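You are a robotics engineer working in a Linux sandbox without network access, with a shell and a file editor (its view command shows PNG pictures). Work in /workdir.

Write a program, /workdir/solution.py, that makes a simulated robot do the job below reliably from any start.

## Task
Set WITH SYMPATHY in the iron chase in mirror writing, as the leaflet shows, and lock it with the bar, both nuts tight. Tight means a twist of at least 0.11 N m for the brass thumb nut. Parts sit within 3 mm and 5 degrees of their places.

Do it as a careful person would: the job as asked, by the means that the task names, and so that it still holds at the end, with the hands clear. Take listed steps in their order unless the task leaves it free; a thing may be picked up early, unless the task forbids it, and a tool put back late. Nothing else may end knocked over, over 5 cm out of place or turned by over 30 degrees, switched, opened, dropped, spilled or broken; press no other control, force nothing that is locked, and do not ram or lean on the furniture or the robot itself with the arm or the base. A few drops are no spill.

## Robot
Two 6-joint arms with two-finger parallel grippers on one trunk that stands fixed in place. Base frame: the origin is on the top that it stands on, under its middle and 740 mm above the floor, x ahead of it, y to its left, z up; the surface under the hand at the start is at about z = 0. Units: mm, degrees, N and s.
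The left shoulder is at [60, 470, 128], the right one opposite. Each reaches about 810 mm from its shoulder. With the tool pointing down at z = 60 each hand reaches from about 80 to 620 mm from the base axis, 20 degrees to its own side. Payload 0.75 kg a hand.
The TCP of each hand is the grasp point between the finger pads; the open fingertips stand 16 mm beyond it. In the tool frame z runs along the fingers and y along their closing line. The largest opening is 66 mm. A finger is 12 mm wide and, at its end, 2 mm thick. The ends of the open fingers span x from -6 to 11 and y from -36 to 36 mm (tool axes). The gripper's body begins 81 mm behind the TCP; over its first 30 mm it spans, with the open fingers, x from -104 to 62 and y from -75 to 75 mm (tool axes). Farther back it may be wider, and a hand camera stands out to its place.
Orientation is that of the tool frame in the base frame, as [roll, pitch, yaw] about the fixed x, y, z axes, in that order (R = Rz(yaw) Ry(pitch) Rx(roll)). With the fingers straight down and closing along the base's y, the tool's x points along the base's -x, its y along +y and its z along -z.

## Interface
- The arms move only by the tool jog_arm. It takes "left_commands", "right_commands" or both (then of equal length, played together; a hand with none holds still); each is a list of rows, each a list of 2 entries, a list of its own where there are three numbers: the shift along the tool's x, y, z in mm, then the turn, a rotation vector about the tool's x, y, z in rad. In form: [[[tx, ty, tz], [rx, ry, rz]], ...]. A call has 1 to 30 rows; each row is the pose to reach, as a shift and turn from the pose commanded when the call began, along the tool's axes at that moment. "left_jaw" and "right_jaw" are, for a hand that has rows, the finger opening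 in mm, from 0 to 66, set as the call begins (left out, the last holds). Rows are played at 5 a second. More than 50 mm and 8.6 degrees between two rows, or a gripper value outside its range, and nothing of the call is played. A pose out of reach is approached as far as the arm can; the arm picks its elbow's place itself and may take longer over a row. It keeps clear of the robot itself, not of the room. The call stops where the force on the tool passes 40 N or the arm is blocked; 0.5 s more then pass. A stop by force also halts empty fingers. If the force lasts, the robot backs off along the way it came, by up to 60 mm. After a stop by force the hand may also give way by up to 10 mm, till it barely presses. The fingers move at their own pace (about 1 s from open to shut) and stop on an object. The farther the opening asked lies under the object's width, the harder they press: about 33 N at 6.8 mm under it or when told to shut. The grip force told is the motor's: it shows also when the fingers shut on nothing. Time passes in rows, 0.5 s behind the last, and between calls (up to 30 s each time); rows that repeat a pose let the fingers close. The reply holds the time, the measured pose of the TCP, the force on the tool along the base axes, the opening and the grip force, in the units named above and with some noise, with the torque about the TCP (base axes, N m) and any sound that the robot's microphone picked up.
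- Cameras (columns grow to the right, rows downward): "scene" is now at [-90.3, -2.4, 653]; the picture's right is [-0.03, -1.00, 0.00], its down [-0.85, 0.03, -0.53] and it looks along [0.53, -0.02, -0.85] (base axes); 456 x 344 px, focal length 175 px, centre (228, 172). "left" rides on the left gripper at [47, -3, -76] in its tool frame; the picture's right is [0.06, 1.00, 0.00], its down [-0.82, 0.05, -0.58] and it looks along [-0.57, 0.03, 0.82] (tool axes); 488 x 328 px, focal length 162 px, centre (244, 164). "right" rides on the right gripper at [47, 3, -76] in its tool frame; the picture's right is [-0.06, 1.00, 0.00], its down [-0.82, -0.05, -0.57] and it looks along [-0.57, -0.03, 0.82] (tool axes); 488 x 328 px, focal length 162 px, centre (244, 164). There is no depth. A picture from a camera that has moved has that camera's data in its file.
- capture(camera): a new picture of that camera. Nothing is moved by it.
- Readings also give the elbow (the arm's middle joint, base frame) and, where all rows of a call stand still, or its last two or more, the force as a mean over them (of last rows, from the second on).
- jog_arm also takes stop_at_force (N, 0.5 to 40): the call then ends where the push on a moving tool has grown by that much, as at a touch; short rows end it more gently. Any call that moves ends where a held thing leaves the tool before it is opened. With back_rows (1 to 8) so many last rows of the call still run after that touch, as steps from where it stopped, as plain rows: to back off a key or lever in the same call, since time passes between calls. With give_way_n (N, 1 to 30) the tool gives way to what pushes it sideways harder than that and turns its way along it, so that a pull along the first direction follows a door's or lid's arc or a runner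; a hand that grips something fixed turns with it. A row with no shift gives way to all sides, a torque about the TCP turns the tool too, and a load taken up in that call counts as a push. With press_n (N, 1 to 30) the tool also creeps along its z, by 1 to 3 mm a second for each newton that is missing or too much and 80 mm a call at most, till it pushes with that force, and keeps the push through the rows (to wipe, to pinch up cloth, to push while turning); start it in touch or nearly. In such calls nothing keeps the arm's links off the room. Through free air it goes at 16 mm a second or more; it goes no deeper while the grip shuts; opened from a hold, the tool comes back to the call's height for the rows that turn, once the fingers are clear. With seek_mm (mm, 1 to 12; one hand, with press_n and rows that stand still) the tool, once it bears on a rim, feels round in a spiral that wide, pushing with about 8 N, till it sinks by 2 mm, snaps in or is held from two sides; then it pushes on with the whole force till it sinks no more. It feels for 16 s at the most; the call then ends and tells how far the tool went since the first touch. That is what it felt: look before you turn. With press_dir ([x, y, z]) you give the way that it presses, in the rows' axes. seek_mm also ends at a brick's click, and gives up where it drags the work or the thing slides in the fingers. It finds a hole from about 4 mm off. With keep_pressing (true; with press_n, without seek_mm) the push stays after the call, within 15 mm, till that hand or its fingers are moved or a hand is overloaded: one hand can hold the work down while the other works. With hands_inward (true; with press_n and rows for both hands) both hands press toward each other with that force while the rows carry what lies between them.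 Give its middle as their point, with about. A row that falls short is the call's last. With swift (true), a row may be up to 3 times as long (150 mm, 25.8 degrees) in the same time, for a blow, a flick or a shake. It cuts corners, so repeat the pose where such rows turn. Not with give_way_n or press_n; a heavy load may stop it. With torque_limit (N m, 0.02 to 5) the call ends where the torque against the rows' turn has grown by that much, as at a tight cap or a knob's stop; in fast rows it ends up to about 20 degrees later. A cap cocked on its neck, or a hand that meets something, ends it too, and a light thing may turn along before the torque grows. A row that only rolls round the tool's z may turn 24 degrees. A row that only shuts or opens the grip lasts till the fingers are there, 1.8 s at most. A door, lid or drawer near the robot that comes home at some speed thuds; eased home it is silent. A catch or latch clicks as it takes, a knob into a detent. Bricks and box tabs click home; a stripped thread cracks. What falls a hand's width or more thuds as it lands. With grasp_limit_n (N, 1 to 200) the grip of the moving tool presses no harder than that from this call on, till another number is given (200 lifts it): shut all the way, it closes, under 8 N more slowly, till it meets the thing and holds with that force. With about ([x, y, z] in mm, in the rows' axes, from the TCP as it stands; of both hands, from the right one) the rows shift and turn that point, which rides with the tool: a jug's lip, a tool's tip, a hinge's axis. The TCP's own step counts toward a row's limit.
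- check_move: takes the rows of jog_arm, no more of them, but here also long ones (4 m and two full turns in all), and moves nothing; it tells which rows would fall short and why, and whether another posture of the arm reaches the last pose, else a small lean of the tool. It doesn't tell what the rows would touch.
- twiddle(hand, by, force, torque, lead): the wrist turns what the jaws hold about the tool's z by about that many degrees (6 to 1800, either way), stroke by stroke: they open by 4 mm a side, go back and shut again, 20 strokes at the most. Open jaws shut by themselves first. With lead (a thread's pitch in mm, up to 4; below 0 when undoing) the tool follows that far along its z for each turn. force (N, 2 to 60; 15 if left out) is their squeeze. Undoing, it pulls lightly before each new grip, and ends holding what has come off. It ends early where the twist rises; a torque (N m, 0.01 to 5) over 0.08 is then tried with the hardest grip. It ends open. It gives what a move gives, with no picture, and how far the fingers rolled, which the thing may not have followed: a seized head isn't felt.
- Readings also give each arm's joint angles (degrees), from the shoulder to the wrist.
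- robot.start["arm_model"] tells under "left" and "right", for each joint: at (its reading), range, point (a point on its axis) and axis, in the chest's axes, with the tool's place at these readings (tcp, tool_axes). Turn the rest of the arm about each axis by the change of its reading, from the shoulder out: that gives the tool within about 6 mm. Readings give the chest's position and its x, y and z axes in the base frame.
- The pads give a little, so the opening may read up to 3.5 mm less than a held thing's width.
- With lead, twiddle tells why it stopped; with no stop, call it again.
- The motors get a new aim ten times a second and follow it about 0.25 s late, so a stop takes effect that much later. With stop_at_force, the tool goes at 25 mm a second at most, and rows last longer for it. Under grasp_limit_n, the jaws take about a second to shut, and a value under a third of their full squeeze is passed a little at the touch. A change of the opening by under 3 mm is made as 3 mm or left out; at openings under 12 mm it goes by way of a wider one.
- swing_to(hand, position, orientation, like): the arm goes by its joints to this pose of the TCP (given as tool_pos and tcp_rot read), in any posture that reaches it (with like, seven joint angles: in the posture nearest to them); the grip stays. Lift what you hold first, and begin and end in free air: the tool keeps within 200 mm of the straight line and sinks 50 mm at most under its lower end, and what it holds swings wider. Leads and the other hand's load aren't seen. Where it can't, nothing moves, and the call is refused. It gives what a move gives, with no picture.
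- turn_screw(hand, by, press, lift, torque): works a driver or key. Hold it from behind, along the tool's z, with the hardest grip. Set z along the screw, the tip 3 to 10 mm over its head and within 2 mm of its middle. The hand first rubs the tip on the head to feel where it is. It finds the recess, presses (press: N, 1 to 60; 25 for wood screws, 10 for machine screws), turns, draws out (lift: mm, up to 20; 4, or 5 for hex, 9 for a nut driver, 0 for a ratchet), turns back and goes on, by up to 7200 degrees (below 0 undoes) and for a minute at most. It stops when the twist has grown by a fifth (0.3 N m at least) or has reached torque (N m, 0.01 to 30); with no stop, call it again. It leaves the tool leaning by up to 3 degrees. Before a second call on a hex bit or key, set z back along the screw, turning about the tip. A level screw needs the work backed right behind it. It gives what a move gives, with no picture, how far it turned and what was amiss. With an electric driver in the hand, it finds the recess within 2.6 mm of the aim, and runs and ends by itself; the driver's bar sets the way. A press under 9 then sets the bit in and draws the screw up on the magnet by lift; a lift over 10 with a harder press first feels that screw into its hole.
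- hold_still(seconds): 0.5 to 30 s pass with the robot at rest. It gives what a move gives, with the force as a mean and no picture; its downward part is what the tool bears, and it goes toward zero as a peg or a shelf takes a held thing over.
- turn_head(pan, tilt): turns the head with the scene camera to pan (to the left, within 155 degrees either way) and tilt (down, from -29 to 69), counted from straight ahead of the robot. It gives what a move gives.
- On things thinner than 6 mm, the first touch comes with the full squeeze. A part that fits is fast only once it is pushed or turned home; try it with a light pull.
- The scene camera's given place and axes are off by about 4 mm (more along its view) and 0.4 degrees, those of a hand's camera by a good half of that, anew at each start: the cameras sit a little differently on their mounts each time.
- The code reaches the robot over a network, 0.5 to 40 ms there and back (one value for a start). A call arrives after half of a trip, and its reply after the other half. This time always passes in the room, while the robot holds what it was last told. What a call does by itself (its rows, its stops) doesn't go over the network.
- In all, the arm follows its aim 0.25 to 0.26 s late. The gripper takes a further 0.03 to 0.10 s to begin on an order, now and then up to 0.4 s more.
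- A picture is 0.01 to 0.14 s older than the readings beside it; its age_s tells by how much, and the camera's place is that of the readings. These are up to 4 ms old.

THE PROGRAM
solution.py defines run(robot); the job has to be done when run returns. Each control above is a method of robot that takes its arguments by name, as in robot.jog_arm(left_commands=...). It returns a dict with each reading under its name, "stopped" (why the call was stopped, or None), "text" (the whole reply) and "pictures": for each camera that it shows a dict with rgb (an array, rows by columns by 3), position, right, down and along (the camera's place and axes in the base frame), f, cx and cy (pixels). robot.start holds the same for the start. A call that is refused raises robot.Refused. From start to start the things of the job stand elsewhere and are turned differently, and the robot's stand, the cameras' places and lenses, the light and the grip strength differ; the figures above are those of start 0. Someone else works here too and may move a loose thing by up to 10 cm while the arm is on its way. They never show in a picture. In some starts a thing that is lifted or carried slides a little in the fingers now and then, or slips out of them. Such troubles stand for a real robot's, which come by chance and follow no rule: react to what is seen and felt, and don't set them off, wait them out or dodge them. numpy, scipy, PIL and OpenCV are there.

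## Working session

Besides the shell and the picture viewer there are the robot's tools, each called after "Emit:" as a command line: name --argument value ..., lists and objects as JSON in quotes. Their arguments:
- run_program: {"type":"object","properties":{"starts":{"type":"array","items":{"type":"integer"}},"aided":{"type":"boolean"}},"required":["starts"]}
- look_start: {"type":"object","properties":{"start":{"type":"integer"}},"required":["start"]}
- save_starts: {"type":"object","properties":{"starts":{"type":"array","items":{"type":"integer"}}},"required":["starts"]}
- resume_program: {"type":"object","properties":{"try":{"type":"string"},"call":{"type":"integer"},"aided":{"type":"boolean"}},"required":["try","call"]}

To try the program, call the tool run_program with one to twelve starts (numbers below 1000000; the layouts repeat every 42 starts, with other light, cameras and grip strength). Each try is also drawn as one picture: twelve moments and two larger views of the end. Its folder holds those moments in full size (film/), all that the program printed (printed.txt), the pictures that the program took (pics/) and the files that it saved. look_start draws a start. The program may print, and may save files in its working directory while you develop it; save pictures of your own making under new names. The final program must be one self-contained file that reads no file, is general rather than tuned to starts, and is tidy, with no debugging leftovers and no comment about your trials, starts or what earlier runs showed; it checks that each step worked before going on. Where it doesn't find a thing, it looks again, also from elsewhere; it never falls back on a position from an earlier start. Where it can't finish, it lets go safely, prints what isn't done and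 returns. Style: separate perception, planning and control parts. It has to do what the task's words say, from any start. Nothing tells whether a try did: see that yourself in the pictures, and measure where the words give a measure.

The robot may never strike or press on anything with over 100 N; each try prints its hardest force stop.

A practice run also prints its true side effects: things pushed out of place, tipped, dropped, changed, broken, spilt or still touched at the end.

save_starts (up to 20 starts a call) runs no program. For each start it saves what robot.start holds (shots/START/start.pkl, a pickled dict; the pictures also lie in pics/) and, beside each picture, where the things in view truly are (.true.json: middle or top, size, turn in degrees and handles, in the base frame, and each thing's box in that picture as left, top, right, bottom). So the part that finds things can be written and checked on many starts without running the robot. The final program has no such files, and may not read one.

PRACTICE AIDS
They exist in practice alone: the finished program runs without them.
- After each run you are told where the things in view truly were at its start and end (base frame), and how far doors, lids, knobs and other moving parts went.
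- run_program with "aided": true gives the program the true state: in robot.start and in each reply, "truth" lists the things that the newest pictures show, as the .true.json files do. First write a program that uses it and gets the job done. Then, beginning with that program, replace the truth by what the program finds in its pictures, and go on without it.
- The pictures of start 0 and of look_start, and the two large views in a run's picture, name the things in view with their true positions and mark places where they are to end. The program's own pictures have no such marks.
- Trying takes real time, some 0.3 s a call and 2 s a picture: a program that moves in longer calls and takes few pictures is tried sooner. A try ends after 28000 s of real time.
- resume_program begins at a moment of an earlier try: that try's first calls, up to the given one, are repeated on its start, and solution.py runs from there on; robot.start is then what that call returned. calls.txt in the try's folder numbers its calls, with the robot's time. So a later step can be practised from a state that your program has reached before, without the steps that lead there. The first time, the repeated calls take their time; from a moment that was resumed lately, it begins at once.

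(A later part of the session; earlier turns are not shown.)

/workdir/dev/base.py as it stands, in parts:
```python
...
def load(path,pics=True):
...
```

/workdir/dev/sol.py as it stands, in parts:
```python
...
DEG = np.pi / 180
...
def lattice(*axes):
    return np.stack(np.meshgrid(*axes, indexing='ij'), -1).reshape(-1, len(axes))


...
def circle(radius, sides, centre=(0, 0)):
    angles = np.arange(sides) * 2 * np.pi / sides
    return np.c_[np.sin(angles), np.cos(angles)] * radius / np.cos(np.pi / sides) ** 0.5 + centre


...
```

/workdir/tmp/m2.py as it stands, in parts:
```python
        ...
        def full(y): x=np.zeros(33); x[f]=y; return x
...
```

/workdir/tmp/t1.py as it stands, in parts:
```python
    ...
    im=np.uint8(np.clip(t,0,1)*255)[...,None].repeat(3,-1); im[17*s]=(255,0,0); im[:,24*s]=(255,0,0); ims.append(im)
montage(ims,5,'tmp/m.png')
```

```bash
cd /workdir; cat > tmp/t.py <<'E'
import sys; sys.path.insert(0,'dev')
from data import *
import collections,re
O=pickle.load(open('runs/017_start11/probe.pkl','rb'))
print(O[0][2])
c=collections.Counter(re.sub(r'[-\d.]+','#',r['text']) for T,q,r in O)
for k,n in c.most_common(8): print(n,k[:400])
E
python3 tmp/t.py
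```

```text
{'stopped': None, 'text': "left hand would fall short: row 1 (row 1: the arm would meet the robot's body; short by 32.0 mm and 28.0 degrees; no clear posture reaches the last pose from here; it does with the tool turned by [22.0, 18.0, -10.0] degrees about the base axes)", 'left hand would fall short': "row 1 (row 1: the arm would meet the robot's body; short by 32.0 mm and 28.0 degrees; no clear posture reaches the last pose from here; it does with the tool turned by [22.0, 18.0, -10.0] degrees about the base axes)", 'truth': [{'name': 'iron chase', 'centre': [297.0, 135.0, 26.0], 'size': [199.0, 131.0, 30.0], 'yaw': -90.0, 'tilt': 0, 'foot_top_z': [11.0, 41.0]}, {'name': 'butterfly block', 'centre': [178.0, -136.0, 12.0], 'size': [44.0, 30.0, 23.0], 'yaw': 94.0, 'tilt': 0, 'foot_top_z': [0.0, 23.0]}, {'name': 'letter w block', 'centre': [245.0, 424.0, 23.0], 'size': [29.0, 30.0, 23.0], 'yaw': -91.0, 'tilt': 0, 'foot_top_z': [11.0, 34.0]}, {'name': 'letter i block', 'centre': [359.0, -78.0, 23.0], 'size': [12.0, 30.0, 23.0], 'yaw': 70.0, 'tilt': 0, 'foot_top_z': [11.0, 34.0]}, {'name': 'letter t block', 'centre': [245.0, 336.0, 23.0], 'size': [19.0, 30.0, 23.0], 'yaw': 13.0, 'tilt': 0, 'foot_top_z': [11.0, 34.0]}, {'name': 'letter h block', 'centre': [172.0, 109.0, 12.0], 'size': [22.0, 30.0, 23.0], 'yaw': 38.0, 'tilt': 0, 'foot_top_z': [0.0, 23.0]}, {'name': 'butterfly block', 'centre': [190.0, 553.0, 12.0], 'size': [44.0, 30.0, 23.0], 'yaw': -3.0, 'tilt': 0, 'foot_top_z': [0.0, 23.0]}, {'name': 'letter s block', 'centre': [205.0, 307.0, 23.0], 'size': [18.0, 30.0, 23.0], 'yaw': -16.0, 'tilt': 0, 'foot_top_z': [11.0, 34.0]}, {'name': 'letter y block', 'centre': [470.0, -186.0, 23.0], 'size': [21.0, 30.0, 23.0], 'yaw': 16.0, 'tilt': 0, 'foot_top_z': [11.0,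 34.0]}, {'name': 'letter m block', 'centre': [376.0, 269.0, 23.0], 'size': [27.0, 30.0, 23.0], 'yaw': -52.0, 'tilt': 0, 'foot_top_z': [11.0, 34.0]}, {'name': 'letter p block', 'centre': [211.0, -251.0, 23.0], 'size': [20.0, 30.0, 23.0], 'yaw': 123.0, 'tilt': 0, 'foot_top_z': [11.0, 34.0]}, {'name': 'letter a block', 'centre': [246.0, 560.0, 12.0], 'size': [23.0, 30.0, 23.0], 'yaw': -171.0, 'tilt': 0, 'foot_top_z': [0.0, 23.0]}, {'name': 'letter t block', 'centre': [419.0, -155.0, 23.0], 'size': [19.0, 30.0, 23.0], 'yaw': -9.0, 'tilt': 0, 'foot_top_z': [11.0, 34.0]}, {'name': 'letter h block', 'centre': [315.0, 350.0, 23.0], 'size': [22.0, 30.0, 23.0], 'yaw': 14.0, 'tilt': 0, 'foot_top_z': [11.0, 34.0]}, {'name': 'letter y block', 'centre': [269.0, -179.0, 23.0], 'size': [21.0, 30.0, 23.0], 'yaw': 6.0, 'tilt': 0, 'foot_top_z': [11.0, 34.0]}, {'name': 'spacing strip', 'centre': [415.0, 463.0, 18.0], 'size': [171.0, 14.0, 13.0], 'yaw': -109.0, 'tilt': 0, 'foot_top_z': [11.0, 24.0]}]}
369 every row is in reach
162 left hand would fall short: row # (row #: the arm would meet the robot's body; short by # mm and # degrees; no clear posture reaches the last pose from here; it does with the tool turned by [#, #, #] degrees about the base axes)
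81 left hand would fall short: row # (row #: the arm would meet the robot's body; short by # mm and # degrees; no clear posture reaches the last pose from here)
56 left hand would fall short: row # (row #: joint # at its end (# is at the shoulder); short by # mm and # degrees; another posture of the arm reaches the last pose)
19 left hand would fall short: row # (row #: joint # at its end (# is at the shoulder); short by # mm and # degrees; no clear posture reaches the last pose from here; it does with the tool turned by [#, #, #] degrees about the base axes)
12 left hand would fall short: row # (row #: the arm would meet the robot's body; short by # mm and # degrees; another posture of the arm reaches the last pose)
1 left hand would fall short: row # (row #: joint # at its end (# is at the shoulder); short by # mm and # degrees; no clear posture reaches the last pose from here)
```

```bash
cd /workdir; cat > tmp/t.py <<'E'
import sys; sys.path.insert(0,'dev')
from data import *
import collections,re
O=pickle.load(open('runs/017_start11/probe.pkl','rb'))
O=[o for o in O if 'at its end' not in o[2]['text']]
T=np.array([o[0] for o in O]); Q=np.array([o[1] for o in O])/DEG; bad=np.array(['body' in o[2]['text'] for o in O])
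def box(lo,hi): return lattice(*[np.linspace(a,b,4) for a,b in zip(lo,hi)])
G={'tips':box((-1,-36,0),(9,36,16)),'rail':box((-25,-77,-110),(25,77,-81)),'cam':box((25,-25,-100),(65,25,-76)),'bracket':box((-110,-30,-150),(-55,30,-105)),'wrist':box((-30,-30,-200),(30,30,-110))}
img=np.full((420,1500,3),255,np.uint8)
for k,(sel,c) in enumerate(((T[:,1,3]<220,(0,0)),(T[:,1,3]>220,(60,470)))):
    W={n:(P@T[sel,:3,:3].transpose(0,2,1)+T[sel,None,:3,3]) for n,P in G.items()}
    R={n:np.linalg.norm(w[...,:2]-c,axis=-1).min(1) for n,w in W.items()}; Z=np.concatenate(list(W.values()),1)[...,2].min(1); Zb=np.concatenate([W[n] for n in W if n!='tips'],1)[...,2].min(1)
    b=bad[sel]; allr=np.min(list(R.values()),0); print(k,sel.sum(),b.sum())
    for r,bb,z,tr,q in zip(allr,b,T[sel,2,3],np.linalg.norm(T[sel,:2,3]-c,axis=1),Q[sel]):
        col=(255,0,0) if bb else (0,140,0)
        cv2.circle(img,(int(k*750+r*1.3),int(410-z*2.4)),3,col,-1); cv2.circle(img,(int(k*750+380+tr*1.2),int(410-(q[2]-40)*3)),3,col,-1)
    for r in range(0,300,50): cv2.putText(img,str(r),(int(k*750+r*1.3),415),0,.35,0); cv2.putText(img,str(r),(int(k*750+380+r*1.2),415),0,.35,0)
    i=np.argsort(-allr*b)[:8]
    for j in i: print('  far bad',T[sel][j,:3,3],Q[sel][j],{n:int(R[n][j]) for n in R},int(Z[j]),int(Zb[j]))
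cv2.imwrite('tmp/m.png',img[...,::-1])
O=pickle.load(open('runs/017_start11/probe.pkl','rb')); print(collections.Counter(re.findall(r'joint \d',o[2]['text'])[0] for o in O if 'at its end' in o[2]['text'])); print(np.array([o[1] for o in O if 'at its end' in o[2]['text']])[:8]/DEG)
E
python3 tmp/t.py
```

```text
0 301 130
  far bad [105.05 194.33  33.54] [-80.72   9.83 120.95  -0.    49.22  98.44] {'tips': 189, 'rail': 142, 'cam': 214, 'bracket': 162, 'wrist': 180} 17 109
  far bad [172.39 110.56  93.8 ] [ -77.86    6.02  117.17   19.79   30.44 -105.33] {'tips': 185, 'rail': 155, 'cam': 139, 'bracket': 246, 'wrist': 170} 61 124
  far bad [177.73 177.52  80.3 ] [-87.17  14.14 111.4   34.47  65.85 -56.84] {'tips': 219, 'rail': 130, 'cam': 193, 'bracket': 151, 'wrist': 132} 47 107
  far bad [183.82 -72.83 111.67] [-77.15  57.31  29.18   0.    93.51 -30.33] {'tips': 176, 'rail': 154, 'cam': 128, 'bracket': 240, 'wrist': 158} 95 187
  far bad [ 237.15 -108.84   84.13] [ -83.35   61.63   32.93   33.86   78.34 -150.23] {'tips': 230, 'rail': 136, 'cam': 190, 'bracket': 158, 'wrist': 128} 50 105
  far bad [175.66 -97.78  32.24] [-78.49  66.31  27.27  -0.    86.42  55.72] {'tips': 166, 'rail': 120, 'cam': 185, 'bracket': 164, 'wrist': 165} 16 108
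  far bad [123.16 153.91  46.69] [-78.7   15.15 110.93   0.    53.92 -10.77] {'tips': 166, 'rail': 118, 'cam': 190, 'bracket': 142, 'wrist': 156} 30 122
  far bad [117.57 157.41  93.54] [-79.57   9.53 107.48   0.    63.   -36.78] {'tips': 160, 'rail': 118, 'cam': 176, 'bracket': 168, 'wrist': 165} 77 169
1 323 125
  far bad [101.9  269.39  23.24] [-78.2   -1.62 136.21  -0.    45.41  50.11] {'tips': 172, 'rail': 133, 'cam': 147, 'bracket': 225, 'wrist': 162} 7 99
  far bad [120.81 296.41 147.27] [-90.23  -2.41 115.66  17.99  94.56 159.24] {'tips': 175, 'rail': 189, 'cam': 233, 'bracket': 119, 'wrist': 195} 115 173
  far bad [215.58 580.5  133.  ] [ 70.79 -13.04 129.26 -34.08  81.11  63.44] {'tips': 172, 'rail': 126, 'cam': 117, 'bracket': 217, 'wrist': 145} 98 150
  far bad [119.7  610.2   29.86] [ 51.64  16.12 126.33  11.97  75.94  43.  ] {'tips': 112, 'rail': 134, 'cam': 156, 'bracket': 219, 'wrist': 181} 4 41
  far bad [177.28 617.58  89.21] [ 52.78 -13.54 130.59  -1.31  64.98 101.02] {'tips': 152, 'rail': 111, 'cam': 173, 'bracket': 160, 'wrist': 159} 71 162
  far bad [163.21 573.2   86.12] [ 50.53   0.62 125.26  -4.06  84.6  114.11] {'tips': 107, 'rail': 116, 'cam': 173, 'bracket': 163, 'wrist': 168} 54 115
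  far bad [147.29 354.98 114.37] [-79.84  -7.81 127.89  19.19  88.3   26.88] {'tips': 105, 'rail': 106, 'cam': 113, 'bracket': 199, 'wrist': 141} 99 139
  far bad [159.59 553.57  85.1 ] [ 50.05  -6.73 130.61  -6.59  81.58   0.43] {'tips': 111, 'rail': 139, 'cam': 100, 'bracket': 221, 'wrist': 147} 66 129
Counter({'joint 6': 76})
[[-75.28  39.26  71.31  -4.46  82.27 111.46]
 [-76.27  66.23  22.64  11.89  77.45 145.28]
 [-78.83  20.01  98.68  15.2   81.65 125.  ]
 [-63.34  11.68 109.64  -0.    58.68 152.41]
 [-72.67  25.19  97.11   2.48  59.08 114.64]
 [-70.18  62.93  37.47 -30.28  66.61 140.46]
 [-82.1    1.65 129.15  49.54  36.32 163.4 ]
 [-70.16  60.43  40.75  -0.    78.82 142.83]]
```

View /workdir/tmp/m.png

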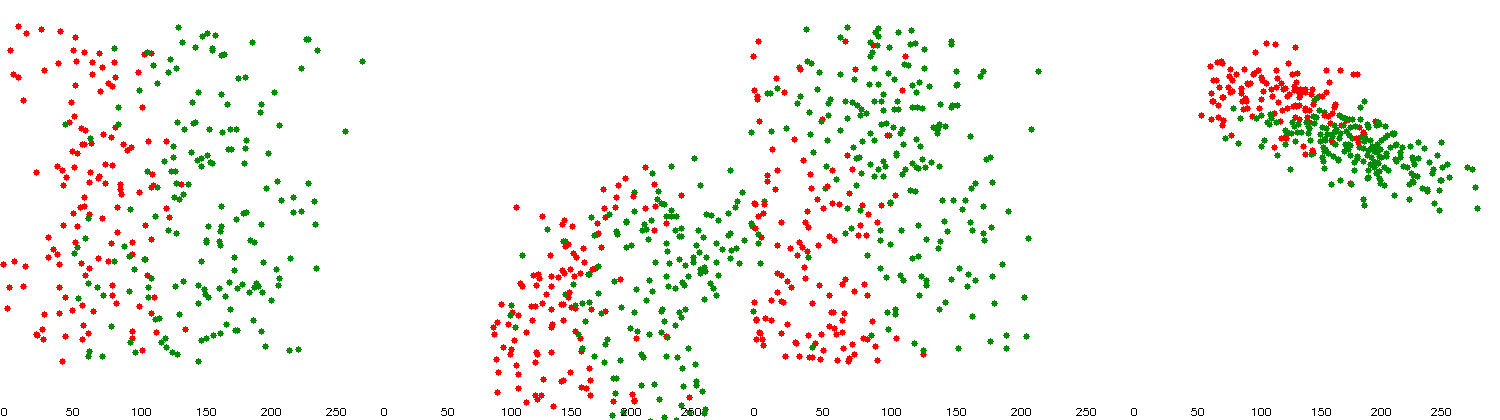

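```bash
cd /workdir; cat > tmp/t.py <<'E'
import sys; sys.path.insert(0,'dev')
from data import *
from scipy.optimize import differential_evolution
O=pickle.load(open('runs/017_start11/probe.pkl','rb'))
O=[o for o in O if 'at its end' not in o[2]['text']]
T=np.array([o[0] for o in O]); Q=np.array([o[1] for o in O])/DEG; bad=np.array(['body' in o[2]['text'] for o in O])
def box(lo,hi): return lattice(*[np.linspace(a,b,4) for a,b in zip(lo,hi)])
G={'tips':box((-1,-36,0),(9,36,16)),'fing':box((-20,-60,-60),(20,60,-50)),'rail':box((-25,-77,-110),(25,77,-81)),'cam':box((25,-25,-100),(65,25,-76)),'bracket':box((-110,-30,-150),(-55,30,-105)),'wrist':box((0,0,-200),(0,0,-110))}
for k,(sel,c) in enumerate(((T[:,1,3]<220,(0,0)),(T[:,1,3]>220,(60,470)))):
    W={n:(P@T[sel,:3,:3].transpose(0,2,1)+T[sel,None,:3,3]) for n,P in G.items()}; b=bad[sel]
    def f(p,ret=False):
        cc=np.array(c)+p[6:8]
        R=np.array([np.linalg.norm(np.dstack([w[...,:2]-cc,np.maximum(w[...,2]-p[8],0)]),axis=-1).min(1) for w in W.values()]).T
        m=(R-p[:6]).min(1)
        if ret: return m
        return (1/(1+np.exp(np.where(b,-m,m)/4))).sum()
    r=differential_evolution(f,[(0,160)]*6+[(-40,40)]*2+[(50,500)],seed=0,maxiter=60,popsize=8,polish=False); m=f(r.x,True)
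    print(list(G),r.x,r.fun,'bad but pass',np.sort(m[b&(m>0)]),'ok but fail',np.sort(m[~b&(m<0)]))
    for j in np.nonzero(b&(m>5))[0]: print('   ',T[sel][j,:3,3],Q[sel][j],m[j])
E
python3 tmp/t.py
```

```text
['tips', 'fing', 'rail', 'cam', 'bracket', 'wrist'] [ 61.44  32.69 145.55 145.67  76.04 159.26 -29.98  20.46 301.37] 34.67184879686789 bad but pass [ 1.66  3.78  6.83  6.88  7.04  7.62 10.95 12.68 18.04 21.52 21.58 26.58 27.31 28.48 30.  ] ok but fail [-47.74 -45.4  -36.21 -34.85 -34.1  -29.07 -27.08 -26.73 -24.45 -20.42 -18.19 -13.93 -13.23 -12.65 -11.95]
    [173.59 -72.11 125.91] [-78.17  56.62  27.73  -0.    95.65  77.22] 6.8278679392415995
    [175.66 -97.78  32.24] [-78.49  66.31  27.27  -0.    86.42  55.72] 10.951955187218005
    [ 92.38 176.05  64.95] [-83.71   8.58 114.93  -0.    56.49  71.07] 6.88308224112879
    [182.55 -67.93  44.36] [-77.17  56.87  42.9   -0.    80.23  93.  ] 30.002333887060985
    [240.45 -92.33  40.38] [-83.    60.26  44.12  35.77  71.26  63.61] 26.577157778638053
    [166.6  -54.08  94.89] [-78.5   50.54  44.73  -0.    84.73  91.18] 12.679786402085483
    [174.71 -93.19  98.11] [-78.49  65.25  16.7   -0.    98.05  58.28] 7.616245962681575
    [183.82 -72.83 111.67] [-77.15  57.31  29.18   0.    93.51 -30.33] 18.036804431996302
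    [104.68 183.64 109.2 ] [-81.13   3.16 111.32  -0.    65.52  33.51] 21.523197028052266
    [168.5  -95.6   92.69] [ -79.14   65.53   17.22    0.     97.26 -135.29] 7.044028627556571
    [185.24 -88.84  71.18] [-77.37  63.11  25.97  -0.    90.91  85.47] 28.482357966309422
    [207.37  36.67  35.1 ] [-79.94  61.16  45.13  21.21 106.13 136.78] 21.57501576599688
    [ 237.15 -108.84   84.13] [ -83.35   61.63   32.93   33.86   78.34 -150.23] 27.31094666977978
['tips', 'fing', 'rail', 'cam', 'bracket', 'wrist'] [120.95 144.85 146.85 141.27 148.05 153.39 -30.9   29.91  50.05] 22.828163948851902 bad but pass [  0.51   4.1    8.03  13.6   14.03  14.73  27.32  34.4   36.68  37.1   49.34  54.89 102.47] ok but fail [-29.7  -13.29  -5.15  -4.74]
    [160.72 370.93  99.86] [-44.53 -27.61 136.93  -0.    70.68  83.31] 13.601464032626268
    [120.81 296.41 147.27] [-90.23  -2.41 115.66  17.99  94.56 159.24] 102.46601755543942
    [101.9  269.39  23.24] [-78.2   -1.62 136.21  -0.    45.41  50.11] 27.324633037406187
    [128.6  316.64 153.56] [-85.54 -31.13 129.86  16.95  75.92  79.02] 49.340840305371415
    [215.58 580.5  133.  ] [ 70.79 -13.04 129.26 -34.08  81.11  63.44] 37.10183027906737
    [171.82 412.05  52.18] [-21.25   5.14 130.65  -3.96  78.2  111.83] 8.02603990519232
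    [148.15 299.95 151.97] [-94.71 -31.01 134.2   32.68  70.78 -27.88] 54.89059192282349
    [136.2  310.87 141.72] [-87.97 -33.92 134.86  22.24  68.88  27.84] 34.39927689947069
    [147.29 354.98 114.37] [-79.84  -7.81 127.89  19.19  88.3   26.88] 36.67881554492986
    [124.06 338.3   76.72] [-64.06 -23.75 139.72   0.    64.04 -41.59] 14.731568833445294
    [177.28 617.58  89.21] [ 52.78 -13.54 130.59  -1.31  64.98 101.02] 14.030318494939138
```

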